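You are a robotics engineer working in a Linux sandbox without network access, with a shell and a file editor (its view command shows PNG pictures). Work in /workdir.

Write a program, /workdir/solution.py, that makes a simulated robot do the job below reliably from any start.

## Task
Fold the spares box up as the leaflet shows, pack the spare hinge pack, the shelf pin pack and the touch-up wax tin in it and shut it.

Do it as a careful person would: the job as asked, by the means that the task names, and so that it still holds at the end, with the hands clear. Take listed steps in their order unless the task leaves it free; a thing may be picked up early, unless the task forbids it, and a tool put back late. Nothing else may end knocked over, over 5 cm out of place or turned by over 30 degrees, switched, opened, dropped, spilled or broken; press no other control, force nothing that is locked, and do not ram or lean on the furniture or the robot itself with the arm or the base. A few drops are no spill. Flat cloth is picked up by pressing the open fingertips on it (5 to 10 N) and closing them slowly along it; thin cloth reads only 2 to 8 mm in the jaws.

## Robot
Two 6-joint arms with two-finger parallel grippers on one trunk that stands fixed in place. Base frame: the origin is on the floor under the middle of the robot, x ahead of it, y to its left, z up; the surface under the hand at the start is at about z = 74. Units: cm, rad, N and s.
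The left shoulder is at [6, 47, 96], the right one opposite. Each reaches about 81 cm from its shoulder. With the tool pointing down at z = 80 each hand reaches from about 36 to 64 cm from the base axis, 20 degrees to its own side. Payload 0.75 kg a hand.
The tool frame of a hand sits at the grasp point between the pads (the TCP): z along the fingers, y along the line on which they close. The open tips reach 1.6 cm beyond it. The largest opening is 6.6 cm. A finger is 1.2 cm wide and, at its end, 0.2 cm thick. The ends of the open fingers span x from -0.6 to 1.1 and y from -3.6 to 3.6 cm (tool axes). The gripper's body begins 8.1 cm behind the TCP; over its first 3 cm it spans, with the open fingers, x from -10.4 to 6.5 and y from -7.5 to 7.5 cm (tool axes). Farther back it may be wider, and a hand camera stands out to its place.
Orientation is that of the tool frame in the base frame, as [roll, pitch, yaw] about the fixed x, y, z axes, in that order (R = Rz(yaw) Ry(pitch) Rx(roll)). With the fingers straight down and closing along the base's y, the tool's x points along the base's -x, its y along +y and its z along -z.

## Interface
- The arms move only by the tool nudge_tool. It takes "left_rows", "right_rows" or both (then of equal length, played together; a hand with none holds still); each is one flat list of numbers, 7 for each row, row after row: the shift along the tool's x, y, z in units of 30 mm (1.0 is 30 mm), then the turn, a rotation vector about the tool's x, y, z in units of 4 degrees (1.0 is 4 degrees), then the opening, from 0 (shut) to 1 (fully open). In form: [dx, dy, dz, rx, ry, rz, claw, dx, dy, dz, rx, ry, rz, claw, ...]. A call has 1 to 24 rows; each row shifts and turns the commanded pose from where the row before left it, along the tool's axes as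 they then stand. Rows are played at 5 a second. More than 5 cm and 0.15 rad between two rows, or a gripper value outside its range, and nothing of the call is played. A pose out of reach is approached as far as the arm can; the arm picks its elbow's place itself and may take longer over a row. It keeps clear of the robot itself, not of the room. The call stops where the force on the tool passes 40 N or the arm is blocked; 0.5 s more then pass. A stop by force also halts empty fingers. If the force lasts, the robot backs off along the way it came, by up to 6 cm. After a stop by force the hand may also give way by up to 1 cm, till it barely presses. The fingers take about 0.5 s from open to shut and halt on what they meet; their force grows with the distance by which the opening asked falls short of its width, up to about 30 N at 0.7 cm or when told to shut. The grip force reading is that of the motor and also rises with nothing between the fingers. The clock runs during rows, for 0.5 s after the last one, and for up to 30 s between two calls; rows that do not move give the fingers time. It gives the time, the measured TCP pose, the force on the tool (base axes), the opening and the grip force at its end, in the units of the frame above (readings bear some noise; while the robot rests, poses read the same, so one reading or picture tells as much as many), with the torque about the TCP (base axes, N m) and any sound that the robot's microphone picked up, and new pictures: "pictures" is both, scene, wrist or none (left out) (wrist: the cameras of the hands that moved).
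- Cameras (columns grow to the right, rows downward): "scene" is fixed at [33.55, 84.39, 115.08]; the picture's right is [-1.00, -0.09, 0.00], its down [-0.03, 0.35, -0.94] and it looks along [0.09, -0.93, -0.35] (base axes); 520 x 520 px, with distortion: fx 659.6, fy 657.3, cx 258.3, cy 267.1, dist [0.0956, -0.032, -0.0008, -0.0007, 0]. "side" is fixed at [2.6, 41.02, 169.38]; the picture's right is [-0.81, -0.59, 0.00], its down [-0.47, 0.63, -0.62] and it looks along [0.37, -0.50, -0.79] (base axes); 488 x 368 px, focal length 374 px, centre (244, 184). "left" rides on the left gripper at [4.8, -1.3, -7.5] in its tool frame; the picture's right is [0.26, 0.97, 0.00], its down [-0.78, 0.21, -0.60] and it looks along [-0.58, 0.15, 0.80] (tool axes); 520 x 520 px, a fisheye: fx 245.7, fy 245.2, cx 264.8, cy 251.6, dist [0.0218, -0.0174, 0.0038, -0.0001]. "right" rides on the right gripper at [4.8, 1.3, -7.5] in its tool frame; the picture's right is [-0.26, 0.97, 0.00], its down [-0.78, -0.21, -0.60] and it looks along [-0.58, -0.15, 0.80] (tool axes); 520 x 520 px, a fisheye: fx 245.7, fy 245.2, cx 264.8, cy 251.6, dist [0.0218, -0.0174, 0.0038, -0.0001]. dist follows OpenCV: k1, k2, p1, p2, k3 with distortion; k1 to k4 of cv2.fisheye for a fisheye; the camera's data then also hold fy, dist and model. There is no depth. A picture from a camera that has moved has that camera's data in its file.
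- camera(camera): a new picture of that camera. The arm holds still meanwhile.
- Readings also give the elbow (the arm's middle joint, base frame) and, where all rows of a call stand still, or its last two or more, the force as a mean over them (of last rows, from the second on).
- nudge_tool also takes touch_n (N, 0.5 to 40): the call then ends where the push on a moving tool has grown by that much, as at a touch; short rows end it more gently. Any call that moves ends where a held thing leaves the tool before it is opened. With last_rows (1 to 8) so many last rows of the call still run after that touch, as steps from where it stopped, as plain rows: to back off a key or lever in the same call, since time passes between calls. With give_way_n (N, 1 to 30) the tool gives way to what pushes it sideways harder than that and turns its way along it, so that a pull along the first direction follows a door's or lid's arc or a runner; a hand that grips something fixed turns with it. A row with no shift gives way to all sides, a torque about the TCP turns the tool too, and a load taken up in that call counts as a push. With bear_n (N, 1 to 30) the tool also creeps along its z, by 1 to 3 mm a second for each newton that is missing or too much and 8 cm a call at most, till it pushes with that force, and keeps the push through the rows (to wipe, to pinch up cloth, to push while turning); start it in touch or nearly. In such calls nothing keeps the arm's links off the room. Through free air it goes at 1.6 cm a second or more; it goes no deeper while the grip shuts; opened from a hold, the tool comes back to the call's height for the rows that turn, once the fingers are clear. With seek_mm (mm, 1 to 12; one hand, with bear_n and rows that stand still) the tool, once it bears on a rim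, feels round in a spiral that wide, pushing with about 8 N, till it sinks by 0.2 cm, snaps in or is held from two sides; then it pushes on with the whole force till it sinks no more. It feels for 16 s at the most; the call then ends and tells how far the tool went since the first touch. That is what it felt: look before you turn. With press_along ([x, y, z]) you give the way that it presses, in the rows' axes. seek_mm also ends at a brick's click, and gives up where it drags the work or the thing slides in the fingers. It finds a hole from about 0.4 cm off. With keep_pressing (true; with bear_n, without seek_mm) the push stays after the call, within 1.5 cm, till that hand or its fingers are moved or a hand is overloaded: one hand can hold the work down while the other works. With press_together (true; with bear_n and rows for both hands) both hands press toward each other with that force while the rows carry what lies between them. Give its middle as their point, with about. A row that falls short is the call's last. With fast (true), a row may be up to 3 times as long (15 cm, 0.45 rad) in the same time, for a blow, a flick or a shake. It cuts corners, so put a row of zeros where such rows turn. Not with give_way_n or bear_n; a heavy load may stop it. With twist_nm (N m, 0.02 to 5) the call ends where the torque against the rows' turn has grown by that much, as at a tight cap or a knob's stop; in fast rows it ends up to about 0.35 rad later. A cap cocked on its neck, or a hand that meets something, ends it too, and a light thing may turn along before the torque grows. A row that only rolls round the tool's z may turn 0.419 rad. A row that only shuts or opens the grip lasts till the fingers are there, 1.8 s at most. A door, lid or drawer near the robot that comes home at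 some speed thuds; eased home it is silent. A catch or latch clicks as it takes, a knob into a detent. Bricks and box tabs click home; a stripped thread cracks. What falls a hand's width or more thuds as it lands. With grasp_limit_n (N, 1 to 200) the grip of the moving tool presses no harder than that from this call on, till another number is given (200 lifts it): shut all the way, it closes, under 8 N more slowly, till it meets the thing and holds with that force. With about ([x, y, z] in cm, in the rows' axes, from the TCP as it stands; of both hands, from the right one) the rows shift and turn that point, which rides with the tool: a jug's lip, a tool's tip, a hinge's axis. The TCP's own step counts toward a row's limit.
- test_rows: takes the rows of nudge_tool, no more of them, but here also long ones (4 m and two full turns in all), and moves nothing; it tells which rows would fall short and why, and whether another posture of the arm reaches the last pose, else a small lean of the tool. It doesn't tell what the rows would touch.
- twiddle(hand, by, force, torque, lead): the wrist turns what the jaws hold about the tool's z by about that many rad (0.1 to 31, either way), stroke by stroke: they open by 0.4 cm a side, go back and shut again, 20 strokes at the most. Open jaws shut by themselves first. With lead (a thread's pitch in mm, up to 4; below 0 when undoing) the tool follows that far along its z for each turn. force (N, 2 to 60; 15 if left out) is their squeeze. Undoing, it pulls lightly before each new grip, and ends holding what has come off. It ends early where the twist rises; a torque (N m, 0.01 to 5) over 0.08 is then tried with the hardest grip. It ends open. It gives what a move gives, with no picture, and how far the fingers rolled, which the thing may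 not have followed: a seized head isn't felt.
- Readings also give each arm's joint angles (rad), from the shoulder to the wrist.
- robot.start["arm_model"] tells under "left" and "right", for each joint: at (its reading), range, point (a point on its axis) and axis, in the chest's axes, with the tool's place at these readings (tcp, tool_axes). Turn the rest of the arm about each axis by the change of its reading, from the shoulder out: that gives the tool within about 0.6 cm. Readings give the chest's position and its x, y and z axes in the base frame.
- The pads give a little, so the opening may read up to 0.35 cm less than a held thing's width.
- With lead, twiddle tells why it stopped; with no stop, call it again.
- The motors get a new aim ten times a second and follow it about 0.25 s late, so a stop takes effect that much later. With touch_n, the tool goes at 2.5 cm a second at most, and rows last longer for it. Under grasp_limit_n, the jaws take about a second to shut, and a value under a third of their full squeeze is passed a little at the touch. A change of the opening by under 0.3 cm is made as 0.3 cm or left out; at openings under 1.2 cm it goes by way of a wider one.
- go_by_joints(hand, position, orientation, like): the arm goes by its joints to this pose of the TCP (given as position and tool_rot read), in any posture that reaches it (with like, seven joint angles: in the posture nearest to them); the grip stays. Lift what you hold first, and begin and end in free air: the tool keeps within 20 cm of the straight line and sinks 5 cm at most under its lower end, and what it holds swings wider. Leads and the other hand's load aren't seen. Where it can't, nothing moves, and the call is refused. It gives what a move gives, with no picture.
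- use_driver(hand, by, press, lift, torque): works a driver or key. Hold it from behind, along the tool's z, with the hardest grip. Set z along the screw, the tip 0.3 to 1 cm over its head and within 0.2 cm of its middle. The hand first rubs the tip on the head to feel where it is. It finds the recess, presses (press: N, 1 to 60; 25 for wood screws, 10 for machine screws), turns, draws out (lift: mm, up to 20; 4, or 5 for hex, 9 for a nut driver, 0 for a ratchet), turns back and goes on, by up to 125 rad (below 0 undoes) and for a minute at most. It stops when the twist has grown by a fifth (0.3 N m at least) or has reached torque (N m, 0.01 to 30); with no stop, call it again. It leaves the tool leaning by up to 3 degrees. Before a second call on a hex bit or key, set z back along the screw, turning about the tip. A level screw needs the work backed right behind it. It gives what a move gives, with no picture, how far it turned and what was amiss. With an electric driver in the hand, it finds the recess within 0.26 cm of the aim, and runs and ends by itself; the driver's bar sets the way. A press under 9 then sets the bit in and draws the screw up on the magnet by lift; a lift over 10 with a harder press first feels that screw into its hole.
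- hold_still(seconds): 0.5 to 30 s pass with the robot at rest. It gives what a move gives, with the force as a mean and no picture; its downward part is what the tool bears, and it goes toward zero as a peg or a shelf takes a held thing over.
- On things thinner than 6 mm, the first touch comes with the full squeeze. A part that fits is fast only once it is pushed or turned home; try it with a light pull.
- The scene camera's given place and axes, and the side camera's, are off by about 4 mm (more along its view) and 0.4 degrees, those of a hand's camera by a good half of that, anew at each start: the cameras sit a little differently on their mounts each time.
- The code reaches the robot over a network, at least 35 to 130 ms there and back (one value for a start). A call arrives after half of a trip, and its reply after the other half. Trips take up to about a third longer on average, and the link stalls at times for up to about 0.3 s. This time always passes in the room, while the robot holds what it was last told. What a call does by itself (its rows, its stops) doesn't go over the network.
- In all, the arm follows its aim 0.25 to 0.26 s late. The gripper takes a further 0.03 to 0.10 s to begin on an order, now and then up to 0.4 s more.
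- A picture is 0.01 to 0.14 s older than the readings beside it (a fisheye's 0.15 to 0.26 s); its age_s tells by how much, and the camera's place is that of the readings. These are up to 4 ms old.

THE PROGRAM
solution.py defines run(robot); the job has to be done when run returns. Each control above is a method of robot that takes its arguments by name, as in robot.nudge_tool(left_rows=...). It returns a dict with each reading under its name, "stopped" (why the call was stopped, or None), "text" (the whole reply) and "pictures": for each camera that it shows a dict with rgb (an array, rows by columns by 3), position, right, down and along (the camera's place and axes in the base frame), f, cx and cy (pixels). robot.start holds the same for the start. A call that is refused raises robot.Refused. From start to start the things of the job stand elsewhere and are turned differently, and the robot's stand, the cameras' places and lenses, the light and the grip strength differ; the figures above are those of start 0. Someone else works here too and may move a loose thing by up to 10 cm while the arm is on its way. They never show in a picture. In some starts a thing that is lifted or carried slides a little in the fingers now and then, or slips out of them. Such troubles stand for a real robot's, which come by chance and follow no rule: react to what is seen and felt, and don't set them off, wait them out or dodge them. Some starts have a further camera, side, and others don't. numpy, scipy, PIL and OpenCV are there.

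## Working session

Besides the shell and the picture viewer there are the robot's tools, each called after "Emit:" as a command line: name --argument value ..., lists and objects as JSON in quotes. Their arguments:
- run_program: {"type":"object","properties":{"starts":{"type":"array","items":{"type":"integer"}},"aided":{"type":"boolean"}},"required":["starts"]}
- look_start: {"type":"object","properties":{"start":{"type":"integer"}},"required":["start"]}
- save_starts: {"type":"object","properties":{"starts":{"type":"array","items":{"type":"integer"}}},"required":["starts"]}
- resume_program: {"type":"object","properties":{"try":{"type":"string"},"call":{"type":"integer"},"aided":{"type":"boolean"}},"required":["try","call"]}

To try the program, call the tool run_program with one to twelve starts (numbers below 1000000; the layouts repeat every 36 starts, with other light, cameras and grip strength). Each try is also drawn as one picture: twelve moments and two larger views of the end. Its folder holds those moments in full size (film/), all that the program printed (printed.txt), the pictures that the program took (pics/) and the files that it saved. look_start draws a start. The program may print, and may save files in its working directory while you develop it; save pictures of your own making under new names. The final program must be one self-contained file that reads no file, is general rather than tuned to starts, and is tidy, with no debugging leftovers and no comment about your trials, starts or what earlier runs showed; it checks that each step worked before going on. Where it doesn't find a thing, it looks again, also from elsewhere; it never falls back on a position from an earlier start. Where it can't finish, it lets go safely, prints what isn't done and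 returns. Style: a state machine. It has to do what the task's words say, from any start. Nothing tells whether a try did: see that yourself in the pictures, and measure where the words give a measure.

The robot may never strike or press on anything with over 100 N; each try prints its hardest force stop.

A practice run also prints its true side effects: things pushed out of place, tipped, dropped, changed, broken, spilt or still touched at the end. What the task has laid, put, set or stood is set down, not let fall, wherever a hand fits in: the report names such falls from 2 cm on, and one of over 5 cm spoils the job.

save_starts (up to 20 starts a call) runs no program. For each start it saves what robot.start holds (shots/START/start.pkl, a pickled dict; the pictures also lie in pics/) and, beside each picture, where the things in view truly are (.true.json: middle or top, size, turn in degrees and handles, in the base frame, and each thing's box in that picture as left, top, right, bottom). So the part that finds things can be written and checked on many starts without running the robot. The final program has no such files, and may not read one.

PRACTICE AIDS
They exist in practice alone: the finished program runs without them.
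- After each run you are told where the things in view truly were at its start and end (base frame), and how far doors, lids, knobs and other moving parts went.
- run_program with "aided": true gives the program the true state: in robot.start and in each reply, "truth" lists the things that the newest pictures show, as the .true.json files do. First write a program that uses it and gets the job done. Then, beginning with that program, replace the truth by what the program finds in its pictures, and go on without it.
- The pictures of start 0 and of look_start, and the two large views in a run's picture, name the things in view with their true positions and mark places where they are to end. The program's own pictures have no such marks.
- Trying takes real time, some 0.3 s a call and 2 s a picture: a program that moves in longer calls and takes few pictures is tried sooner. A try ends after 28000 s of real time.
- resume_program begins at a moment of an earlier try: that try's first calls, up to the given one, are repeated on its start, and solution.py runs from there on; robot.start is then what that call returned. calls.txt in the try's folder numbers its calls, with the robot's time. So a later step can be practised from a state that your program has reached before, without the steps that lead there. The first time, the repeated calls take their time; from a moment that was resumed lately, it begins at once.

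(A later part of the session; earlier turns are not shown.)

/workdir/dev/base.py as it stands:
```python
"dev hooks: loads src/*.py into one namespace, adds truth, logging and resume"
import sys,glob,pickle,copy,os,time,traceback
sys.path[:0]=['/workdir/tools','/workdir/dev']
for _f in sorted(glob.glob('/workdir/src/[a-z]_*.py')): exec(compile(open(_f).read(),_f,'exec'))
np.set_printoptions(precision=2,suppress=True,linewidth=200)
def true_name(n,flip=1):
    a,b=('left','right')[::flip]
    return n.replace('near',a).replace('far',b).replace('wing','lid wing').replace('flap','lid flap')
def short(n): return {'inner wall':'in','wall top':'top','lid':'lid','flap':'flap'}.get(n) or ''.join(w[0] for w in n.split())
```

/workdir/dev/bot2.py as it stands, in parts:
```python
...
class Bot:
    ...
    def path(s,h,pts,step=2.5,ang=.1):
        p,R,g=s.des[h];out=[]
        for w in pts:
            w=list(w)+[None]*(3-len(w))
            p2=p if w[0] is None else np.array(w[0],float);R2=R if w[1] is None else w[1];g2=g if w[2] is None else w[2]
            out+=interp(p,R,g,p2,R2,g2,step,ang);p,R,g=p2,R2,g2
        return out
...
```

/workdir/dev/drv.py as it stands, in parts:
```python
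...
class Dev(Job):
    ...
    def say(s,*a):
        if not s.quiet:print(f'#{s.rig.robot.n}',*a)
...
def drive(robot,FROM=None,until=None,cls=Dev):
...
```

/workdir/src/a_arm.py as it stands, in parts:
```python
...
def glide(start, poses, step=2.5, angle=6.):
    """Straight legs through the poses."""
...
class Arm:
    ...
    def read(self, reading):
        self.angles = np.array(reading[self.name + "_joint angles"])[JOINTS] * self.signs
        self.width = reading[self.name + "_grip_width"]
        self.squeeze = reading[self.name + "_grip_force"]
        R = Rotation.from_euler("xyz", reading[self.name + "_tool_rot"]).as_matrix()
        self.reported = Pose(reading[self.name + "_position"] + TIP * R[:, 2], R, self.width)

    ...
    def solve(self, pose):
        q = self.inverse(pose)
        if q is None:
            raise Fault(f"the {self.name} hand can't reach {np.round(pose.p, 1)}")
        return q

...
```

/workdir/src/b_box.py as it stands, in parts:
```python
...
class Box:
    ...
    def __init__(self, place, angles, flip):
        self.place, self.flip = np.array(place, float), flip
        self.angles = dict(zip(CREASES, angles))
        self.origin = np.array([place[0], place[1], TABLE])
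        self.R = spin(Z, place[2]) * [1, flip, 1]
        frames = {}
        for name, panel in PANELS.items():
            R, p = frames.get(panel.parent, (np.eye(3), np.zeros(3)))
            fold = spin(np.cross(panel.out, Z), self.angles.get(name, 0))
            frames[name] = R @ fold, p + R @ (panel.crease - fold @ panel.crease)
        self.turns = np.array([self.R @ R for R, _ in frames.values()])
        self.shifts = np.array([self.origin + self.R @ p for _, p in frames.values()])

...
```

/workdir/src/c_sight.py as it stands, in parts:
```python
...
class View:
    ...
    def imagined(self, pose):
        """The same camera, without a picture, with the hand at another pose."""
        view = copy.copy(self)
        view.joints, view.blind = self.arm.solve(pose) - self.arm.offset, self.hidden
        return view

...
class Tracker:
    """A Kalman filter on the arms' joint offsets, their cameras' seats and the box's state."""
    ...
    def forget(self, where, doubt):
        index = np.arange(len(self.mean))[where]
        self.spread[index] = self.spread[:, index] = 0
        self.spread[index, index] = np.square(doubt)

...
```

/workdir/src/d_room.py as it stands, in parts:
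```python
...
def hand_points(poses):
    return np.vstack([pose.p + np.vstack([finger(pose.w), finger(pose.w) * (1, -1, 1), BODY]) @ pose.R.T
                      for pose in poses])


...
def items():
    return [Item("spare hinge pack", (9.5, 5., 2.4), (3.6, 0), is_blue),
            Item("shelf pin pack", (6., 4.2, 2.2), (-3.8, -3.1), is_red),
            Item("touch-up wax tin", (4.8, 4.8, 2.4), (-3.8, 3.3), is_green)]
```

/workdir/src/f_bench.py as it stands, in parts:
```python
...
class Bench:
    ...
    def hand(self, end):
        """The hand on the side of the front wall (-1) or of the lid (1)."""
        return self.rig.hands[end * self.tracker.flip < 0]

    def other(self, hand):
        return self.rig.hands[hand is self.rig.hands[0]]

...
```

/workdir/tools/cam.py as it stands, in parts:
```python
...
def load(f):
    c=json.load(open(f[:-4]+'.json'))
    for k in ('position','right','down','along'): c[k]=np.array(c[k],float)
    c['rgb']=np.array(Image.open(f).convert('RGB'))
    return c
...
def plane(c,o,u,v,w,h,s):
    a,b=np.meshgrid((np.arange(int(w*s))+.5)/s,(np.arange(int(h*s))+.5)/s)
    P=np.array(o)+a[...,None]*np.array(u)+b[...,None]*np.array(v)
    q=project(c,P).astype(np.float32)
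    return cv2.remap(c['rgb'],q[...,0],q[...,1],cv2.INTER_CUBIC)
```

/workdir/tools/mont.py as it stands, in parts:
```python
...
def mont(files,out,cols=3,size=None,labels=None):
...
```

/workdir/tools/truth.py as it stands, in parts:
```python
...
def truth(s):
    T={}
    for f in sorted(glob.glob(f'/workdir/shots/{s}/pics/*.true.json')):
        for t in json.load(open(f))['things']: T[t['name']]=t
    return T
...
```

Emit:
run_program --starts '[35,21]' --aided true

```text
start 35: the program ran to its end; ended at 178 s after 77 calls; force stops 0; side effects: none; picture: runs/054_start35/film.png
truly, at the start (base frame, cm): spares box middle [37.0, -6.8, 74.1], turned -10.0 degrees; spare hinge pack middle [43.9, -41.1, 75.2], turned -14.0 degrees; spares box inside top [37.1, -6.7, 74.3], turned -10.0 degrees; shelf pin pack middle [34.0, -39.6, 75.1], turned -86.0 degrees; touch-up wax tin middle [58.3, 32.4, 75.2], turned 144.0 degrees; spares box back wall middle [39.1, 4.3, 74.1], turned to -0.0 degrees (shut 90.0, open 0.0); spares box left back ear middle [27.0, 6.5, 74.1], turned to 0.0 degrees (shut 90.0, open 0.0); spares box left side middle [24.9, -4.6, 74.1], turned to 0.0 degrees (shut 90.0, open 0.0); spares box lid middle [41.0, 14.9, 74.1], turned to 0.0 degrees (shut 90.0, open 0.0); spares box left lid wing middle [30.0, 17.3, 74.1], turned to 0.0 degrees (shut 90.0, open 0.0); spares box right back ear middle [51.2, 2.0, 74.1], turned to 0.0 degrees (shut 90.0, open 0.0); spares box right side middle [49.1, -9.0, 74.1], turned to 0.0 degrees (shut 90.0, open 0.0); spares box right lid wing middle [52.2, 13.2, 74.1], turned to 0.0 degrees (shut 90.0, open 0.0); spares box front wall middle [35.0, -18.0, 74.1], turned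 to -0.0 degrees (shut 90.0, open 0.0); spares box left front ear middle [22.9, -15.7, 74.1], turned to -0.0 degrees (shut 90.0, open 0.0); spares box inner wall middle [33.9, -23.8, 74.1], turned to -0.0 degrees (shut 90.0, open 0.0)
truly, at the end (base frame, cm): spares box middle [37.0, -6.9, 74.2], turned -10.0 degrees; spare hinge pack middle [43.9, -41.1, 75.2], turned -14.0 degrees; spares box inside top [37.0, -6.7, 74.3], turned -10.0 degrees; shelf pin pack middle [34.0, -39.6, 75.1], turned -86.0 degrees; touch-up wax tin middle [58.3, 32.4, 75.2], turned 144.0 degrees; spares box front wall middle [35.0, -18.0, 74.1], turned to -0.0 degrees (shut 90.0, open 0.0); spares box wall top middle [34.4, -20.9, 74.2], turned to 0.2 degrees (shut 90.0, open 0.0); spares box inner wall middle [33.9, -23.8, 74.2], turned to 0.0 degrees (shut 90.0, open 0.0); spares box right front ear middle [47.1, -20.1, 74.2], turned to 0.1 degrees (shut 90.0, open 0.0); spares box left front ear middle [22.9, -15.7, 74.2], turned to 0.1 degrees (shut 90.0, open 0.0); spares box right side middle [49.1, -9.1, 74.2], turned to 0.0 degrees (shut 90.0, open 0.0); spares box left side middle [24.9, -4.6, 74.2], turned to 0.0 degrees (shut 90.0, open 0.0); spares box back wall middle [39.1, 4.3, 74.2], turned to -0.0 degrees (shut 90.0, open 0.0); spares box right back ear middle [51.1, 2.0, 74.2], turned to -0.0 degrees (shut 90.0, open 0.0); spares box left back ear middle [27.0, 6.4, 74.2], turned to -0.0 degrees (shut 90.0, open 0.0); spares box lid flap middle [42.9, 25.1, 74.2], turned to 0.0 degrees (shut 90.0, open 0.0)
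truly, parts that move: spares box back wall turns from 90 (shut) to 0 (open) degrees: -0 at the start, -0 to -0 on the way, -0 at the end; spares box left back ear turns from 90 (shut) to 0 (open) degrees: 0 at the start, 0 to 0 on the way, -0 at the end; spares box left side turns from 90 (shut) to 0 (open) degrees: 0 at the start, 0 to 0 on the way, 0 at the end; spares box lid turns from 90 (shut) to 0 (open) degrees: 0 at the start, 0 to 0 on the way, 0 at the end; spares box left lid wing turns from 90 (shut) to 0 (open) degrees: 0 at the start, 0 to 0 on the way, 0 at the end; spares box right back ear turns from 90 (shut) to 0 (open) degrees: 0 at the start, 0 to 0 on the way, -0 at the end; spares box right side turns from 90 (shut) to 0 (open) degrees: 0 at the start, 0 to 0 on the way, 0 at the end; spares box right lid wing turns from 90 (shut) to 0 (open) degrees: 0 at the start, 0 to 0 on the way, 0 at the end
== survey #0 t=0 
END  @38.0,-6.8,-10 e1.0,0.1,-0 77 18
edge [[ 1.   -0.08  0.  ]] [14.95]
leaf [1. 0. 0.] [62.7] [('box leaflet', [71.2, -10.4, 87.3], -90.0)]
spare hinge pack 0.25 [0.89 0.03] 0 (9.5, 5.0, 2.4)
shelf pin pack 0.11 [0.96 0.14] 0 (6.0, 4.2, 2.2)
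touch-up wax tin 0.16 [0.68 0.04] 60 (4.8, 4.8, 2.4)

start 21: the program ran to its end; ended at 150 s after 75 calls; force stops 0; side effects: none; picture: runs/054_start21/film.png
truly, at the start (base frame, cm): spares box middle [43.3, -15.3, 74.1], turned 0.0 degrees; spare hinge pack middle [41.5, -50.3, 75.2], turned -21.0 degrees; spares box inside top [43.3, -15.1, 74.3], turned 0.0 degrees; shelf pin pack middle [64.9, -24.6, 75.1], turned -37.0 degrees; touch-up wax tin middle [32.6, 30.1, 75.2], turned -53.0 degrees; spares box left front ear middle [31.0, -26.6, 74.1], turned to -0.0 degrees (shut 90.0, open 0.0); spares box wall top middle [43.3, -29.6, 74.1], turned to -0.0 degrees (shut 90.0, open 0.0); spares box inner wall middle [43.3, -32.6, 74.1], turned to -0.0 degrees (shut 90.0, open 0.0); spares box front wall middle [43.3, -26.6, 74.1], turned to -0.0 degrees (shut 90.0, open 0.0); spares box left side middle [31.0, -15.3, 74.1], turned to 0.0 degrees (shut 90.0, open 0.0); spares box left back ear middle [31.0, -4.0, 74.1], turned to 0.0 degrees (shut 90.0, open 0.0); spares box left lid wing middle [32.1, 7.2, 74.1], turned to 0.0 degrees (shut 90.0, open 0.0); spares box right front ear middle [55.6, -26.6, 74.1], turned to -0.0 degrees (shut 90.0, open 0.0); spares box back wall middle [43.3, -4.0, 74.1], turned to -0.0 degrees (shut 90.0, open 0.0); spares box lid middle [43.3, 6.8, 74.1], turned to 0.0 degrees (shut 90.0, open 0.0); spares box right side middle [55.6, -15.3, 74.1], turned to 0.0 degrees (shut 90.0, open 0.0)
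truly, at the end (base frame, cm): spares box middle [43.3, -15.3, 74.2], turned 0.0 degrees; spare hinge pack middle [41.5, -50.3, 75.2], turned -21.0 degrees; spares box inside top [43.3, -15.1, 74.3], turned 0.0 degrees; shelf pin pack middle [64.9, -24.6, 75.1], turned -37.0 degrees; touch-up wax tin middle [32.6, 30.1, 75.2], turned -53.0 degrees; spares box front wall middle [43.3, -26.6, 74.1], turned to -0.0 degrees (shut 90.0, open 0.0); spares box wall top middle [43.3, -29.6, 74.2], turned to 0.2 degrees (shut 90.0, open 0.0); spares box inner wall middle [43.3, -32.6, 74.2], turned to 0.0 degrees (shut 90.0, open 0.0); spares box right front ear middle [55.6, -26.6, 74.2], turned to 0.0 degrees (shut 90.0, open 0.0); spares box left front ear middle [31.0, -26.5, 74.2], turned to 0.0 degrees (shut 90.0, open 0.0); spares box right side middle [55.6, -15.3, 74.2], turned to 0.0 degrees (shut 90.0, open 0.0); spares box left side middle [31.0, -15.3, 74.2], turned to 0.0 degrees (shut 90.0, open 0.0); spares box back wall middle [43.3, -4.0, 74.1], turned to 0.0 degrees (shut 90.0, open 0.0); spares box right back ear middle [55.6, -4.1, 74.2], turned to -0.0 degrees (shut 90.0, open 0.0); spares box left back ear middle [31.0, -4.0, 74.1], turned to -0.0 degrees (shut 90.0, open 0.0); spares box lid middle [43.4, 6.8, 74.1], turned to 0.0 degrees (shut 90.0, open 0.0)
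truly, parts that move: spares box left front ear turns from 90 (shut) to 0 (open) degrees: -0 at the start, -0 to -0 on the way, 0 at the end; spares box wall top turns from 90 (shut) to 0 (open) degrees: -0 at the start, -0 to 0.2 on the way, 0.2 at the end; spares box inner wall turns from 90 (shut) to 0 (open) degrees: -0 at the start, -0 to -0 on the way, 0 at the end; spares box front wall turns from 90 (shut) to 0 (open) degrees: -0 at the start, -0 to -0 on the way, -0 at the end; spares box left side turns from 90 (shut) to 0 (open) degrees: 0 at the start, 0 to 0 on the way, 0 at the end; spares box left back ear turns from 90 (shut) to 0 (open) degrees: 0 at the start, 0 to 0 on the way, -0 at the end; spares box left lid wing turns from 90 (shut) to 0 (open) degrees: 0 at the start, 0 to 0 on the way, 0 at the end; spares box right front ear turns from 90 (shut) to 0 (open) degrees: -0 at the start, -0 to -0 on the way, 0 at the end
== survey #0 t=0 
END  @43.6,-14.9,0 e0.3,0.4,0 75 19
edge [[1. 0. 0.]] [22.]
leaf [ 1.   -0.08  0.  ] [64.02] [('box leaflet', [74.2, 5.5, 87.3], -96.0)]
spare hinge pack 0.30 [0.55 0.37] 1 (9.5, 5.0, 2.4)
shelf pin pack 0.47 [0.22 0.55] -4 (6.0, 4.2, 2.2)
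touch-up wax tin 0.08 [0.04 0.02] 85 (4.8, 4.8, 2.4)
```

```bash
cd /workdir; cat tools/cam.py tools/truth.py | head -70; ls shots/*/pics/*side.png | wc -l; python3 - <<'E'
import json,glob
for f in glob.glob('/workdir/shots/35/pics/*.true.json'):
    d=json.load(open(f))
    for t in (d if isinstance(d,list) else d['things']):
        if 'leaf' in t['name']: print(f,t)
E
```

```text
import numpy as np, json, cv2
from PIL import Image
def load(f):
    c=json.load(open(f[:-4]+'.json'))
    for k in ('position','right','down','along'): c[k]=np.array(c[k],float)
    c['rgb']=np.array(Image.open(f).convert('RGB'))
    return c
def project(c,P):
    P=np.asarray(P,float)-c['position']
    x,y,z=P@c['right'],P@c['down'],P@c['along']
    fy=c.get('fy',c['f'])
    if c.get('model')=='fisheye':
        r=np.hypot(x,y)+1e-12;t=np.arctan2(r,z);k=c['dist'];t2=t*t
        td=t*(1+t2*(k[0]+t2*(k[1]+t2*(k[2]+t2*k[3]))))
        a,b=x/r*td,y/r*td
    else:
        z=np.maximum(z,1e-3);a,b=x/z,y/z
        if 'dist' in c:
            k1,k2,p1,p2,k3=c['dist'];r2=a*a+b*b;s=1+r2*(k1+r2*(k2+r2*k3))
            a,b=a*s+2*p1*a*b+p2*(r2+2*a*a),b*s+p1*(r2+2*b*b)+2*p2*a*b
    return np.stack([c['f']*a+c['cx'],fy*b+c['cy']],-1)
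def plane(c,o,u,v,w,h,s):
    a,b=np.meshgrid((np.arange(int(w*s))+.5)/s,(np.arange(int(h*s))+.5)/s)
    P=np.array(o)+a[...,None]*np.array(u)+b[...,None]*np.array(v)
    q=project(c,P).astype(np.float32)
    return cv2.remap(c['rgb'],q[...,0],q[...,1],cv2.INTER_CUBIC)
import json,glob,pickle,numpy as np
def truth(s):
    T={}
    for f in sorted(glob.glob(f'/workdir/shots/{s}/pics/*.true.json')):
        for t in json.load(open(f))['things']: T[t['name']]=t
    return T
def start(s): return pickle.load(open(f'/workdir/shots/{s}/start.pkl','rb'))
def boxpose(T):
    c=np.array(T['spares box']['centre'][:2]); y=np.radians(T['spares box']['yaw'])
    for n in ('spares box lid flap','spares box lid'):
        if n in T:
            d=np.array(T[n]['centre'][:2])-c; y=np.arctan2(-d[0],d[1]); break
    return c,y
36
```

```bash
cd /workdir; cat > tools/edges.py <<'E'
import sys;sys.path[:0]=['/workdir/tools']
from truth import *;from cam import *;from mont import mont
from PIL import ImageDraw
out={};ims=[]
for s in range(36):
    c=load(sorted(glob.glob(f'/workdir/shots/{s}/pics/*side.png'))[0]);k=2
    P=plane(c,[60,55,74],[0,-1,0],[-1,0,0],110,50,k).astype(float)+1
    ys=55-(np.arange(220)+.5)/k;xs=60-(np.arange(100)+.5)/k
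    ch=np.log(P[...,0]/P[...,2]);ref=np.median(ch[(xs>30)&(xs<50)][:,abs(ys)>30]);wood=ch>ref*.6
    white=P.min(2)>np.median(P.max(2)[wood])*.9
    dark=P.max(2)<70
    v=np.where(wood,-1,np.where(white|dark,0,1));Xg,Yg=np.meshgrid(xs,ys,indexing='ij')
    best=max(((v[(Xg-x)*np.cos(a)+Yg*np.sin(a)<0].sum(),x,a) for x in np.arange(10,36,.5) for a in np.radians(np.arange(-15,16,1.5))))
    out[s]=(best[1],round(np.degrees(best[2]),1))
    im=Image.fromarray((P-1).astype(np.uint8));d=ImageDraw.Draw(im);d.line([((55-y)*k,(60-(best[1]-y*np.tan(best[2])))*k) for y in(55,-55)],fill=(255,0,0));ims.append(im)
json.dump(out,open('/workdir/tools/edges.json','w'));mont(ims,'/workdir/v/m.png',6,None,labels=[str(s) for s in range(36)])
print(out)
print({s:(truth(s).get('box leaflet') or {}).get('yaw') for s in range(36)})
E
python3 tools/edges.py
```

```text
{0: (np.float64(20.0), np.float64(-9.0)), 1: (np.float64(15.0), np.float64(0.0)), 2: (np.float64(19.0), np.float64(0.0)), 3: (np.float64(22.5), np.float64(0.0)), 4: (np.float64(12.0), np.float64(0.0)), 5: (np.float64(20.5), np.float64(0.0)), 6: (np.float64(22.0), np.float64(0.0)), 7: (np.float64(12.0), np.float64(0.0)), 8: (np.float64(11.0), np.float64(0.0)), 9: (np.float64(22.0), np.float64(0.0)), 10: (np.float64(21.0), np.float64(0.0)), 11: (np.float64(11.5), np.float64(0.0)), 12: (np.float64(22.0), np.float64(-1.5)), 13: (np.float64(10.0), np.float64(0.0)), 14: (np.float64(17.5), np.float64(-3.0)), 15: (np.float64(22.0), np.float64(0.0)), 16: (np.float64(10.0), np.float64(0.0)), 17: (np.float64(21.0), np.float64(0.0)), 18: (np.float64(10.0), np.float64(0.0)), 19: (np.float64(23.5), np.float64(0.0)), 20: (np.float64(21.5), np.float64(0.0)), 21: (np.float64(10.0), np.float64(-1.5)), 22: (np.float64(26.5), np.float64(-12.0)), 23: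 (np.float64(10.0), np.float64(0.0)), 24: (np.float64(10.0), np.float64(0.0)), 25: (np.float64(20.0), np.float64(0.0)), 26: (np.float64(10.0), np.float64(0.0)), 27: (np.float64(10.0), np.float64(0.0)), 28: (np.float64(12.5), np.float64(-4.5)), 29: (np.float64(15.0), np.float64(0.0)), 30: (np.float64(15.0), np.float64(7.5)), 31: (np.float64(20.0), np.float64(-10.5)), 32: (np.float64(20.0), np.float64(0.0)), 33: (np.float64(19.0), np.float64(0.0)), 34: (np.float64(10.0), np.float64(1.5)), 35: (np.float64(10.0), np.float64(9.0))}
{0: None, 1: -88.0, 2: None, 3: None, 4: None, 5: None, 6: None, 7: None, 8: None, 9: None, 10: None, 11: None, 12: None, 13: None, 14: None, 15: None, 16: None, 17: None, 18: None, 19: None, 20: None, 21: None, 22: None, 23: None, 24: None, 25: None, 26: None, 27: None, 28: None, 29: None, 30: None, 31: None, 32: None, 33: None, 34: None, 35: None}
```

View /workdir/v/m.png

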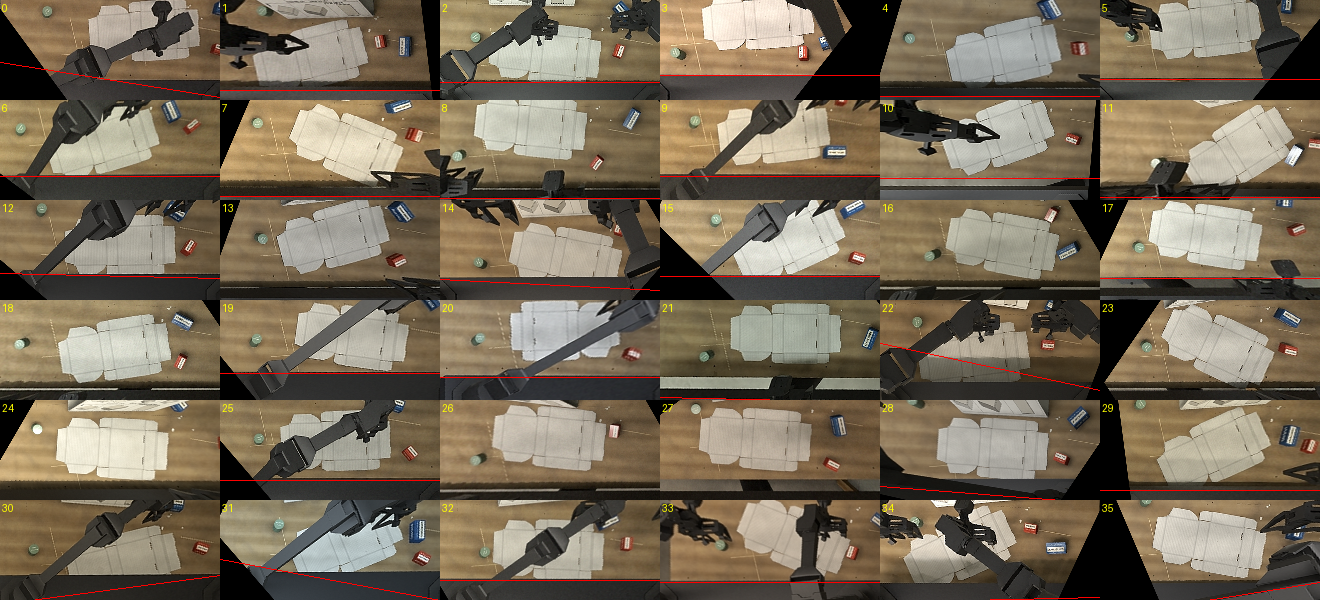

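```bash
cd /workdir; cat > dev/paper.py <<'E'
"paper run from a snapshot: perfect tracking, the box does what is expected. python3 dev/paper.py RUNDIR [call] [until]"
import sys;sys.path[:0]=['/workdir/dev']
from drv import *
import drv,base
class Fake:
    Refused=RuntimeError;n=0;T={};fresh=set();time=0;rows=0
    def hold_still(s,seconds): s.time+=seconds;s.n+=1
    def __init__(s): s.log=[{}]
def play(s,paths,rest=1,carrying=False,**o):
    n=max(map(len,paths.values()))+rest;s.robot.n+=(n+23)//24;s.robot.time+=n*.2+.7*((n+23)//24)
    for arm,path in paths.items():
        full=glide(arm.aim,path,3,6.7)
        for p in full:
            q=arm.solve(p)
            pts=hand_points([p])
            for k,sol in enumerate(JOB.solids):
                g=sol.gap(pts)[0]
                if g<0: JOB.warn(f'hits solid {k} {g:.1f}')
            if pts[:,2].min()<TABLE-.7: JOB.warn('under table %.1f'%pts[:,2].min())
            if JOB.other(arm) not in paths:
                d=cKDTree(hand_points([JOB.other(arm).pose])).query(pts)[0].min()
                if d<1.5: JOB.warn(f'hands {d:.1f}')
        arm.angles=q-arm.offset;arm.aim=path[-1];arm.width=path[-1].w if path[-1].w>0 else min(arm.width,JOB.held)
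        if 'grasp_limit_n' in o and o['grasp_limit_n']==10: arm.width=5.6
Rig.play=play;Rig.take=lambda s,r:None
def see(s,view,reach=0):
    s.quality=1;s.forget(ANGLES,1);s.forget(PLACE,.1);return True
Tracker.see=see
class Paper(Dev):
    held=0.;warned=None
    def warn(s,m):
        k=(s.doing,m.split()[:-1])
        if k!=s.warned: print('   !!',s.doing,m)
        s.warned=k
    def picture(s,hand):
        s.npics+=1;hand.play([hand.aim],rest=2);s.rig.robot.n+=1;v=s.views[hand].imagined(hand.aim);return v
    def look(s,hand,*names,**k): Job.look(s,hand,*names,**k)
    def perform(s,act):
        s.doing=act.move.__name__;t=time.time()
        if VERB or act.move in(slide,drag):s.say(act.move.__name__,act.hand.name[0],*[np.round(d,1) if not isinstance(d,str) else d for d in act.details[:3]])
        Job.perform(s,act);s.doing='after '+s.doing
        if act.move is lock_wall:s.rig.clicks+=2
    def sight(s,item,view): item.error=.1;return True
    def pick(s,item,hand): s.held=item.lying[1];s.doing='pick';Job.pick(s,item,hand);s.held=0
    def carry(s,item,hand,goal): s.held=item.lying[1];s.doing='carry';Job.carry(s,item,hand,goal);s.held=0
    def snapshot(s):pass
VERB='-v' in sys.argv;args=[a for a in sys.argv[1:] if a!='-v']
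def paper(d,call=None,until=None):
    global JOB
    f=sorted(glob.glob(f'/workdir/runs/{d}*/snap_{int(call):04d}_*.pkl' if call else f'/workdir/runs/{d}*/snap_*.pkl'))[0]
    j=JOB=Paper.__new__(Paper);j.__dict__.update(pickle.load(open(f,'rb')));j.rig.robot=Fake();j.state=getattr(j,j.state);j.doing='';t0=time.time()
    print(f[14:],np.round(j.box.place,1))
    try:
        while j.state and j.state.__name__!=until:
            name=j.state.__name__;t=time.time();j.state=j.state()
            if VERB:print('==',name,'done #%d t=%.0f cpu %.1f'%(j.rig.robot.n,j.rig.robot.time,time.time()-t))
    except Fault as e: print('   FAULT in',name,e,[f'{x.name}:{x.lineno}' for x in traceback.extract_tb(e.__traceback__)[1:]])
    print('   end #%d t=%.0f pics %d cpu %.0f'%(j.rig.robot.n,j.rig.robot.time,j.npics,time.time()-t0),np.round(j.box.place,1));return j
if __name__=='__main__': paper(*args)
E
python3 dev/paper.py 054_start35 -v 2>&1 | tail -70
```

```text
054_start35/snap_0077_sides.pkl [ 38.   -6.8 -10.5]
Traceback (most recent call last):
  File "/workdir/dev/paper.py", line 59, in <module>
    if __name__=='__main__': paper(*args)
                             ~~~~~^^^^^^^
  File "/workdir/dev/paper.py", line 55, in paper
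    name=j.state.__name__;t=time.time();j.state=j.state()
                                                ~~~~~~~^^
  File "/workdir/src/g_job.py", line 129, in sides
    self.arrange(*[lift] * (self.box[name] <= 23), hold, push)
                  ~~~~~~~^~~~~~~~~~~~~~~~~~~~~~~~
TypeError: can't multiply sequence by non-int of type 'numpy.bool'
```

```bash
cd /workdir; cat > tools/ed.py <<'E'
def sub(f,a,b,n=1):
    f=f if '/' in f else [x for x in __import__('glob').glob('/workdir/src/'+f+'_*.py')][0]
    s=open(f).read(); assert a in s,(f,a); assert n!=1 or s.count(a)==1,('many',f,a); open(f,'w').write(s.replace(a,b))
def cut(f,a,b,new):
    "replace from the start of a up to (not including) b"
    f=f if '/' in f else [x for x in __import__('glob').glob('/workdir/src/'+f+'_*.py')][0]
    s=open(f).read(); assert s.count(a)==1,('count',s.count(a),a); i=s.index(a); k=s.index(b,i+1) if b else len(s); open(f,'w').write(s[:i]+new+s[k:])
E
PYTHONPATH=tools python3 - <<'E'
from ed import *
sub('b','dict(zip(CREASES, angles))','dict(zip(CREASES, map(float, angles)))')
E
python3 dev/paper.py 054_start35 -v 2>&1 | tail -70
```

```text
054_start35/snap_0077_sides.pkl [ 38.   -6.8 -10.5]
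#0 prise r far side [ 0 -1] 4
#14 prise r far side [ 0 -1] 4
#27 press l 1 4 25
#36 fold_over r far side [0 1] -4
#52 slide r [39.8 -4.   0. ] 9.6 0
#65 prise r near side [ 0 -1] 4
#80 prise r near side [ 0 -1] 4
#93 press l 1 4 25
#102 fold_over r near side [0 1] -4
== sides done #118 t=243 cpu 8.0
#118 prise r inner wall [-1  0]
#134 prise r inner wall [-1  0]
== crease_inner_wall done #147 t=295 cpu 0.2
Traceback (most recent call last):
  File "/workdir/dev/paper.py", line 59, in <module>
    if __name__=='__main__': paper(*args)
                             ~~~~~^^^^^^^
  File "/workdir/dev/paper.py", line 55, in paper
    name=j.state.__name__;t=time.time();j.state=j.state()
                                                ~~~~~~~^^
  File "/workdir/src/g_job.py", line 148, in ears
    side, hand = PANELS[name].parent, self.hand(end)
                                      ~~~~~~~~~^^^^^
  File "/workdir/src/f_bench.py", line 56, in hand
    return self.rig.hands[end * self.tracker.flip < 0]
           ~~~~~~~~~~~~~~^^^^^^^^^^^^^^^^^^^^^^^^^^^^^
TypeError: list indices must be integers or slices, not numpy.bool
```

```bash
cd /workdir; PYTHONPATH=tools python3 - <<'E'
from ed import *
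sub('f','return self.rig.hands[end * self.tracker.flip < 0]','return self.rig.hands[0 if end * self.tracker.flip > 0 else 1]')
E
python3 dev/paper.py 054_start35 -v 2>&1 | tail -n +14 | tail -70
```

```text
== crease_inner_wall done #147 t=295 cpu 0.2
#147 clamp l 1 1 6
#160 sweep_ear r far front ear 21 150
#175 clamp l 1 -1 6
#187 sweep_ear r near front ear 12 150
#203 clamp r -1 1 -1.5
#216 sweep_ear l far back ear 21 150
#231 clamp r -1 -1 -1.5
#244 sweep_ear l near back ear 12 150
== ears done #260 t=556 cpu 1.4
#260 press l 1 3.5 35
#269 scoop_wall r
#279 break_wall_top r
   !! break_wall_top hands 0.6
#291 roll_wall_over r
#306 lock_wall r 2 10
== front_wall done #320 t=665 cpu 0.4
#320 prise l far wing [0 1]
#336 prise l far wing [0 1]
#349 prise l near wing [0 1]
#363 prise l near wing [0 1]
#376 prise l flap [-1  0]
#390 prise l flap [-1  0]
== crease_lid done #403 t=805 cpu 0.6
#403 press r -1 -2 25
#411 raise_back_wall l
#425 lay_lid_back l
== back_wall done #438 t=893 cpu 0.7
#438 slide r [39. -6.  0.] 0 -8.3
#450 press r -1 16.2 30
#457 fold_over l far wing [ 0 -1] 0
#472 press r -1 16.2 30
#480 fold_over l near wing [ 0 -1] 0
#496 press r -1 16.2 30
#505 fold_over l flap [-1  0] 0
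   !! fold_over hands 1.5
== lid_flaps done #519 t=1062 cpu 2.7
== pack done #575 t=1168 cpu 1.4
#575 press r -1 -8.8 42
#583 lift_lid l 50
#596 bring_lid_over l 45
== shut done #608 t=1259 cpu 0.7
== tuck done #621 t=1300 cpu 0.3
== check done #627 t=1321 cpu 0.3
   end #627 t=1321 pics 108 cpu 17 [39. -6.  0.]
```

```bash
cd /workdir; cat > go.sh <<'E'
#!/bin/bash
# go.sh RUN CALL UNTIL [class]
cat > /workdir/solution.py <<F
import sys;sys.path[:0]=['/workdir/dev']
from drv import *
def run(robot):
    drive(robot,('$1',${2:-0}),'$3')
F
E
chmod +x go.sh; ./go.sh 054_start35 77 front_wall; tail -3 runs/054_start35/calls.txt
```

```text
75 174.3 s nudge_tool
76 176.8 s nudge_tool
77 178.2 s nudge_tool
```

Emit:
resume_program --try "054_start35" --call 77 --aided true

```text
start 35: the program ran to its end; ended at 364 s after 126 calls; force stops 0; side effects: none; picture: runs/055_start35/film.png
truly, at the start (base frame, cm): spares box middle [37.0, -6.8, 74.1], turned -10.0 degrees; spare hinge pack middle [43.9, -41.1, 75.2], turned -14.0 degrees; spares box inside top [37.1, -6.7, 74.3], turned -10.0 degrees; shelf pin pack middle [34.0, -39.6, 75.1], turned -86.0 degrees; touch-up wax tin middle [58.3, 32.4, 75.2], turned 144.0 degrees; spares box back wall middle [39.1, 4.3, 74.1], turned to -0.0 degrees (shut 90.0, open 0.0); spares box left back ear middle [27.0, 6.5, 74.1], turned to 0.0 degrees (shut 90.0, open 0.0); spares box left side middle [24.9, -4.6, 74.1], turned to 0.0 degrees (shut 90.0, open 0.0); spares box lid middle [41.0, 14.9, 74.1], turned to 0.0 degrees (shut 90.0, open 0.0); spares box left lid wing middle [30.0, 17.3, 74.1], turned to 0.0 degrees (shut 90.0, open 0.0); spares box right back ear middle [51.2, 2.0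, 74.1], turned to 0.0 degrees (shut 90.0, open 0.0); spares box right side middle [49.1, -9.0, 74.1], turned to 0.0 degrees (shut 90.0, open 0.0); spares box right lid wing middle [52.2, 13.2, 74.1], turned to 0.0 degrees (shut 90.0, open 0.0); spares box front wall middle [35.0, -18.0, 74.1], turned to -0.0 degrees (shut 90.0, open 0.0); spares box left front ear middle [22.9, -15.7, 74.1], turned to -0.0 degrees (shut 90.0, open 0.0); spares box inner wall middle [33.9, -23.8, 74.1], turned to -0.0 degrees (shut 90.0, open 0.0)
truly, at the end (base frame, cm): spares box middle [32.1, -2.7, 74.1], turned -22.0 degrees; spare hinge pack middle [43.9, -41.1, 75.2], turned -14.0 degrees; spares box inside top [32.1, -2.6, 74.3], turned -22.0 degrees; shelf pin pack middle [34.0, -39.6, 75.1], turned -86.0 degrees; touch-up wax tin middle [58.3, 32.4, 75.2], turned 144.0 degrees; spares box right side middle [43.5, -7.3, 74.2], turned to 0.1 degrees (shut 90.0, open 0.0); spares box right front ear middle [39.3, -17.8, 74.2], turned to 0.3 degrees (shut 90.0, open 0.0); spares box front wall middle [27.8, -13.3, 74.2], turned to 0.0 degrees (shut 90.0, open 0.0); spares box right back ear middle [47.7, 3.1, 74.2], turned to 0.1 degrees (shut 90.0, open 0.0); spares box wall top middle [26.7, -16.0, 74.2], turned to 0.2 degrees (shut 90.0, open 0.0); spares box inner wall middle [25.6, -18.7, 74.2], turned to -0.0 degrees (shut 90.0, open 0.0); spares box back wall middle [36.3, 7.8, 74.1], turned to 0.0 degrees (shut 90.0, open 0.0); spares box left side middle [20.6, 1.9, 74.2], turned to 0.0 degrees (shut 90.0, open 0.0); spares box left front ear middle [16.5, -8.6, 74.2], turned to 0.2 degrees (shut 90.0, open 0.0); spares box right lid wing middle [50.9, 13.9, 74.2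], turned to 0.1 degrees (shut 90.0, open 0.0); box leaflet middle [71.2, -10.4, 87.3], turned -90.0 degrees
truly, parts that move: spares box back wall turns from 90 (shut) to 0 (open) degrees: -0 at the start, -0 to -0 on the way, 0 at the end; spares box left back ear turns from 90 (shut) to 0 (open) degrees: 0 at the start, 0 to 0.2 on the way, 0.2 at the end; spares box left side turns from 90 (shut) to 0 (open) degrees: 0 at the start, 0 to 0 on the way, 0 at the end; spares box lid turns from 90 (shut) to 0 (open) degrees: 0 at the start, 0 to 0 on the way, -0 at the end; spares box left lid wing turns from 90 (shut) to 0 (open) degrees: 0 at the start, 0 to 0 on the way, 0 at the end; spares box right back ear turns from 90 (shut) to 0 (open) degrees: 0 at the start, 0 to 0.1 on the way, 0.1 at the end; spares box right side turns from 90 (shut) to 0 (open) degrees: 0 at the start, 0 to 4.6 on the way, 0.1 at the end; spares box right lid wing turns from 90 (shut) to 0 (open) degrees: 0 at the start, 0 to 0.1 on the way, 0.1 at the end
== sides #77 t=178  @38.0,-6.8,-10 e1.0,0.1,-0
#77 prise r far side
#92   look r 1p q0.92 fs=-0/0 @37.4,-6.3,-12 e1.1,0.1,-0
#92 prise r far side
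#108   look r 1p q0.92 fs=-0/0 @36.6,-5.9,-14 e1.0,0.0,0
#108 prise r far side
#125   look r 1p q0.92 fs=-1/0 @35.8,-5.2,-16 e1.1,0.1,0
#125 prise r far side
#140   look r 1p q0.92 fs=-1/0 @35.0,-4.4,-18 e1.1,0.1,-1
#140 prise r far side
#156   look r 1p q0.92 fs=-1/0 @34.3,-4.1,-19 e1.1,0.0,0
#156 prise r far side
#172   look r 1p q0.92 fs=-1/0 @33.8,-3.5,-20 e1.1,0.0,-0
#172 prise r far side
#188   look r 1p q0.92 fs=-1/0 @33.4,-3.0,-21 e1.1,0.1,-0
#188 prise r far side
#203   look r 1p q0.93 fs=-1/0 @33.1,-2.7,-22 e1.0,0.0,-0
Traceback (most recent call last):
  File "/workdir/dev/drv.py", line 57, in drive
    j.step()
    ~~~~~~^^
  File "/workdir/src/g_job.py", line 337, in step
    self.state = self.state()
                 ~~~~~~~~~~^^
  File "/workdir/src/g_job.py", line 130, in sides
    self.prise_up(lift)
    ~~~~~~~~~~~~~^^^^^^
  File "/workdir/src/g_job.py", line 105, in prise_up
    raise Fault(f"the {name} won't come off the table")
base.Fault: the far side won't come off the table
```

```bash
cd /workdir; grep -n "def lift" -A32 old/dev5/job2.py | head -70; python3 - <<'E'
import pickle,numpy as np
np.set_printoptions(precision=2,suppress=True,linewidth=200)
L=pickle.load(open('/workdir/runs/055_start35/log.pkl','rb'))
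for i,e in enumerate(L[:16]):
    r=e['r']
    if e['kind']=='camera':print(i+78,'cam');continue
    print(i+78,round(e['time'],1),np.array(r['right_position']),np.array(r['right_force']),r['right_grip_width'],r['right_grip_force'],e['T']['spares box']['centre'],e['T']['right side']['now'],r['stopped'])
E
```

```text
20:    def lift(s,arm,c,name,rest):
21-        rig=s.rig;edge=c.length*cos(rest)+.14*sin(rest);w=OPEN;gap=min(.6,(w-edge)*.32);r0=-3 if rest<3 else -2.2
22-        pivot=s.straddle(arm,c,edge,gap,w,r0,22)
23-        rig.play({arm:[c.inner(pivot,r0,w)]*4+[c.inner(pivot,a,w-gap*min(k,2)/2,w-.4*k) for k,a in((1,-2.4),(1,-2.2),(2,-1.8),(2,-1.4),(3,-1),(3,-.4),(4,.5),(4,2))]},rest=0,grasp_limit_n=10)
24-        w=arm.width;pivot=arm.aim.p-c.dir(2)*w/2;top=32 if rest<3 else 52
25-        rig.play({arm:[c.inner(pivot,a,w,0) for a in span(2,top,4)]},rest=0);s.st(arm,name)
26-        rig.play({arm:[c.inner(pivot,a,w,arm.width-.6) for a in span(top,max(top-33,8),6)]},rest=0)
27-        s.leave(arm,c,min(OPEN,w+.7))
28-    def crease(s,arm,c,name,rest,target,dwell=0):
29-        rig=s.rig;L=c.length;edge=L*cos(rest)+CARD/2*sin(rest);w=min(OPEN,edge+.6+L-1.1);h=L*sin(rest)
30-        pivot=s.straddle(arm,c,edge,.6,w,-1.5,20);d=w-edge-.6
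31-        def width(a,r): return d*cos(r)+L*cos(a-r)+CARD/2*sin(a-r) if a-r<90 else (d*sin(a)+CARD/2)/sin(a-r)
32-        top=45 if d<L-2 else 38
33-        plan=[(r+np.degrees(np.arcsin(min(.87,(h+d*sin(r))/L))),r) for r in span(0,top,4)]
34-        if rest>55: plan=[(rest+(top+60-rest)*r/top,r) for a,r in plan]
35-        plan+=[(a,top) for a in span(plan[-1][0],target,5)]
36-        path=[c.inner(pivot,-1.5,w)]*3+[c.inner(pivot,0,x) for x in span(w,w-.6,.3)]+[c.inner(pivot,r,width(a,r),max(0,width(a,r)-.5-.4*a/160)) for a,r in plan]
37-        rig.play({arm:path},rest=2,grasp_limit_n=30);print(f'd={d:.1f} plan {width(*plan[-1]):.1f}',end='');s.st(arm,name)
38-        if dwell: s.spy.hold_still(seconds=dwell);print('dwell',end='');s.st(arm,name)
39-        w1=width(*plan[-1]);w2=min(OPEN,d+2.5)
40-        rig.play({arm:[c.inner(pivot,top*min(1,2-2*t),w1+min(1,1.5*t)*(w2-w1)) for t in span(0,1,.08)]},rest=0)
41-        s.leave(arm,c,w2)
42-    def flange(s,arm,name,want=85,target=160,dwell=0,tries=9):
43-        args=SIDES[name];c=Crease(s.box,*args);s.rig.swing(arm,c.mid(c.at(1.5,8),0,OPEN),rest=3);print(name,end=' ')
44-        for k in range(tries):
45-            s.spy.camera(camera=arm.name);s.truth();c=Crease(s.box,*args);a=s.box.angle[name];print(f' {a:.0f}',end='')
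46-            if a>want or k==tries-1:break
47-            if a<28: s.lift(arm,c,name,a)
48-            else: s.crease(arm,c,name,a,target if a>55 else 135,dwell)
49-        s.spy.say()
50-    def hold(s,arm,u,v,lean=25,press=18):
51-        cam=(0,1 if arm is s.front else -1);at=lambda z:s.hand(u,v,z+.6*sin(lean),cam,-lean,0)
52-        s.rig.swing(arm,at(9),rest=1);s.rig.go(arm,at(1.2),step=1.5,rest=0);s.rig.go(arm,at(.28),step=.3,rest=0);s.rig.bear(arm,-press*Z)
78 181.4 [ 47.87 -13.08  84.28] [-12.2 -11.1   0.4] 6.59 0.0 [37.0, -6.9, 74.2] 0.0 None
79 182.6 [ 47.88 -13.07  84.27] [-9.6 -7.4  1.1] 6.59 0.1 [37.0, -6.9, 74.2] 0.0 None
80 cam
81 184.0 [ 47.91 -13.06  84.27] [-13.3 -10.6   0.3] 6.59 0.1 [37.0, -6.9, 74.2] 0.0 None
82 186.0 [ 48.96 -13.24  77.99] [0.1 1.1 4. ] 6.59 0.0 [37.0, -6.9, 74.2] 0.0 None
83 187.5 [ 48.88 -13.17  77.12] [ 0.2 -0.2  2.9] 6.59 0.1 [37.0, -6.9, 74.2] 0.0 None
84 188.5 [ 48.45 -13.1   76.86] [15.  10.5 -5.6] 6.59 0.2 [37.0, -6.9, 74.2] 0.0 None
85 190.2 [ 48.35 -13.11  76.09] [-4.4 -2.5  3.7] 6.59 0.0 [37.0, -6.9, 74.2] 0.0 None
86 193.3 [ 48.34 -13.29  75.94] [13.3 10.9  3.6] 5.27 5.9 [36.8, -6.8, 74.1] 4.2 None
87 196.1 [ 47.02 -13.08  76.47] [ 4.3  5.5 -3.5] 1.03 0.0 [37.0, -7.0, 74.1] 0.0 None
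88 197.5 [ 47.77 -13.32  75.91] [-11.7 -10.4  11.1] 0.51 0.9 [37.3, -6.9, 74.2] -0.0 None
89 199.6 [ 48.64 -13.06  78.26] [ 3.4  3.1 -6.9] 6.59 0.0 [36.3, -6.4, 74.1] 0.0 None
90 201.0 [ 47.89 -12.76  84.09] [ 2.   1.4 -6.5] 6.59 0.1 [36.3, -6.4, 74.1] 0.0 None
91 202.2 [ 47.89 -12.77  84.22] [-0.1  0.8 -6.1] 6.59 0.1 [36.3, -6.4, 74.1] 0.0 None
92 cam
93 203.9 [ 47.06 -12.84  84.  ] [15.  13.9 -3.7] 6.59 0.0 [36.3, -6.4, 74.1] 0.0 None
```

```bash
cd /workdir; sed -n 1,19p old/dev5/job2.py; grep -n "def settle" -A14 old/src5/*.py | head -30; cat runs/052_start35/printed.txt | head -5; grep -l "lift(" runs/0[23]*/solution.py | head -3; head -c 1500 runs/03[0-4]*/printed.txt | cut -c1-420 | head -40
```

```text
from job1 import *
import job1
SIDES={'right side':((9.65,-4),(1,0),(0,-1),5.33),'left side':((-9.65,-4),(-1,0),(0,-1),5.33),'lid flap':((0,30.27),(0,1),(-1,0),4.43),'right lid wing':((9.2,23.5),(1,0),(0,1),4.5),'left lid wing':((-9.2,23.5),(-1,0),(0,1),4.5),'inner wall':((0,-14.65),(0,-1),(-1,0),4.95)}
class Job(job1.Job):
    def st(s,arm,name):
        print(f"[{arm.width:.2f} {arm.squeeze:.0f}N {s.spy.T[name]['now']:.0f}]",end='')
    def touch(s,arm,v):
        cam=(0,-1 if arm is s.front else 1)
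        s.rig.swing(arm,s.hand(0,v,6,cam,w=0),rest=3);s.rig.go(arm,s.hand(0,v,1.2,cam,w=0),rest=0);s.rig.go(arm,s.hand(0,v,-.6,cam,w=0),step=.3,rest=2)
        dz=arm.pose.p[2]-74.28;arm.hand+=dz;print(arm.name,'dz',round(dz,2));s.rig.go(arm,s.hand(0,v,6,cam,w=OPEN))
    def straddle(s,arm,c,edge,gap,w,roll,press):
        rig=s.rig
        rig.go(arm,c.outer(c.at(edge+gap,arm.aim.p[2]-74),roll,w),c.outer(c.at(edge+gap,1.5),roll,w),step=1.2,rest=0)
        rig.go(arm,c.outer(c.at(edge+gap,.6),roll,w),step=.3);rig.settle(arm,c.out)
        pivot=c.at(edge+gap-w,.2);rig.go(arm,c.inner(pivot,roll,w),step=.2,rest=0);arm.load=-press*Z;arm.trim=0*Z
        return pivot
    def leave(s,arm,c,w):
        arm.load=0*Z;s.rig.play({arm:[arm.aim]*2+[arm.aim._replace(w=w)]*2+[arm.aim._replace(p=arm.aim.p+Z*k*.5,w=OPEN) for k in(1,2,3)]},rest=0)
        s.rig.go(arm,c.mid(c.at(.5,8),0,OPEN),step=1.5,rest=3)
old/src5/a_arm.py:291:    def settle(self, arm, ways=np.eye(3), within=.12):
old/src5/a_arm.py-292-        """Trims the aim till the hand is where it is meant to be, along the given ways."""
old/src5/a_arm.py-293-        ways = np.atleast_2d(ways)
old/src5/a_arm.py-294-        for _ in range(3):
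old/src5/a_arm.py-295-            lag = ways @ (arm.aim.p - arm.pose.p)
old/src5/a_arm.py-296-            if np.linalg.norm(lag) < within:
old/src5/a_arm.py-297-                return
old/src5/a_arm.py-298-            arm.trim = arm.trim + np.clip(lag, -.8, .8) @ ways
old/src5/a_arm.py-299-            self.play({arm: [arm.aim]})
#586  ls=90 rs=90 lfe=90? rfe=90? lbe=90 rbe=90 fw=90 top=80 in=99 bw=90 lid=62 flap=60 lw=89 rw=90 | 39.5 -5.0 2 
90 70 60 89 90 [ 0.2 -0. ] | 90 70 66 89 90 [ 0.1 -0.1] | 88 74 87 89 90 [-0.2 -0. ] | 86 76 100 89 90 [-0.9 -0.1] | #592  ls=90 rs=90 lfe=90? rfe=90? lbe=89 rbe=89 fw=90 top=80 in=99 bw=86 lid=76 flap=100 lw=89 rw=90 | 39.5 -5.0 2 
86 79 104 89 90 [0.2 0.2] | 87 86 92 88 89 [0.2 0.2] | 90 92 88 88 89 [-0.2  0.5] | 90 92 88 88 89 [-0.2  0.5] | 88 95 85 88 89 [-0.  -0.3] | 88 95 85 88 89 [-0.  -0.3] | #602  ls=90 rs=90 lfe=90? rfe=90? lbe=90 rbe=90 fw=90 top=80 in=99 bw=88 lid=95 flap=85 lw=88 rw=89 | 39.6 -4.9 3 
runs/024_start35/solution.py
runs/025_start35/solution.py
==> runs/030_start35/printed.txt <==
#308  ls=90 rs=91 lfe=83 rfe=81 lbe=-25 rbe=-22 in=27 flap=25? lw=14? rw=16? | 40.8 -5.4 -3 
23 11 47 0.0 11N [-0.2 -0.2] | 73 14 64 3.6 0N [-0.   0.2] | 87 14 54 4.1 0N [0.8 1.3] | 89 97 42 3.6 0N [1.4 1.7] | 89 98 57 2.0 0N [1.7 1.6] | 89 97 60 0.3 0N [1.7 1.5] | 89 96 61 0.0 20N [1.5 1.4] | []
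89 97 60 2.8 0N [2.  1.6] | #321 wall ls=90 rs=90 lfe=87 rfe=87 lbe=-25 rbe=-22 fw=50 top=56 in=33 flap=25? lw=14? rw=16? | 40.2 -6.9 -2 

==> runs/031_start35/printed.txt <==
23 11 48 0.0 11N [-0.2 -0.2] | 72 14 66 6.6 0N [-0.   0.1] | 76 14 85 5.6 0N [-0.2 -0.1] | 82 13 106 3.9 3N [-0.2 -0.1] | 90 18 131 2.3 2N [0.2 0.4] | 90 31 130 1.6 16N [0.9 1. ] | 90 38 129 1.3 25N [0.4 1. ] | []
88 27 121 3.0 1N [0.5 1. ] | #322 wall ls=89 rs=89 lfe=86 rfe=86 lbe=-25 rbe=-22 fw=51 top=16 in=76 flap=25? lw=14? rw=16? | 40.9 -6.2 -3 

==> runs/032_start35/printed.txt <==
40 16 74 0.0 11N [-0.4  0. ] | 62 15 80 4.1 0N [-0.2  0. ] | 72 17 101 2.4 0N [0.2 1.1] | 75 17 105 1.6 0N [0.5 1.5] | 90 17 137 0.9 0N [2.1 1.7] | 90 16 138 0.0 19N [1.8 1.1] | []
90 17 138 2.8 0N [2.3 1.4] | #320 wall ls=92 rs=91 lfe=88 rfe=88 lbe=-25 rbe=-22 fw=50 top=6 in=79 flap=25? lw=14? rw=16? | 40.1 -6.9 -3 

==> runs/033_start35/printed.txt <==
76 12 52 0.0 11N [-0.2 -0.1] | 84 4 28 6.6 0N [-0.2 -0.3] | 91 10 32 6.5 0N [-1.  -0.2] | 99 31 41 6.5 0N [-0.6  0.3] | 99 48 33 3.2 0N [-0.4  1.5] | Traceback (most recent call last):
  File "<frozen runpy>", line 203, in _run_module_as_main
  File "<frozen runpy>", line 88, in _run_code
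  File "solution.py", line 6, in run
    try: job(j)
         ~~~^^^
  File "solution.py", line 10, in job
    s.wall(F)
    ~~~~~~^^^
  File "/workdir/dev/job2.py", line 87, in wall
    arm.load=-load*Z;rig.go(arm,*keys,step=.6,angle=4,rest=0,grasp_limit_n=200);show()
                     ~~~~~~^^^^^^^^^^^^^^^^^^^^^^^^^^^^^^^^^^^^^^^^^^^^^^^^^^^^
  File "/workdir/src/a_arm.py", line 272, in go
    self.play({arm: glide(arm.aim, poses, step, angle)}, **options)
    ~~~~~~~~~^^^^^^^^^^^^^^^^^^^^^^^^^^^^^^^^^^^^^^^^^^^^^^^^^^^^^^
  File "/workdir/src/a_arm.py", line 268, in play
    raise Fault(trouble)
base.Fault: stopped in row 3 (right hand): the force on the tool passed its limit at 40 N (the readings are from after the stop); the commanded pose is now the measured one

==> runs/034_start35/printed.txt <==
72 14 62 0.0 11N [-0.1  0.1] | 37 4 33 0.0 11N [ 0.1 -0.2] | 
71 4 32 0.0 11N [-0.3 -0.1] | 86 4 31 0.0 11N [-0.4  0. ] | 91 4 31 0.0 11N [0.  1.2] | 50 4 31 0.0 12N [-0.1 -0.2] | 
91 51 60 6.6 0N [0.1 0.5] | 87 54 66 3.5 2N [0.2 0.2] | 89 52 110 1.6 8N [0.3 0.6] | 90 56 122 0.9 16N [0.9 1.2] | 
90 59 121 0.8 16N [0.8 1.1] | []
```

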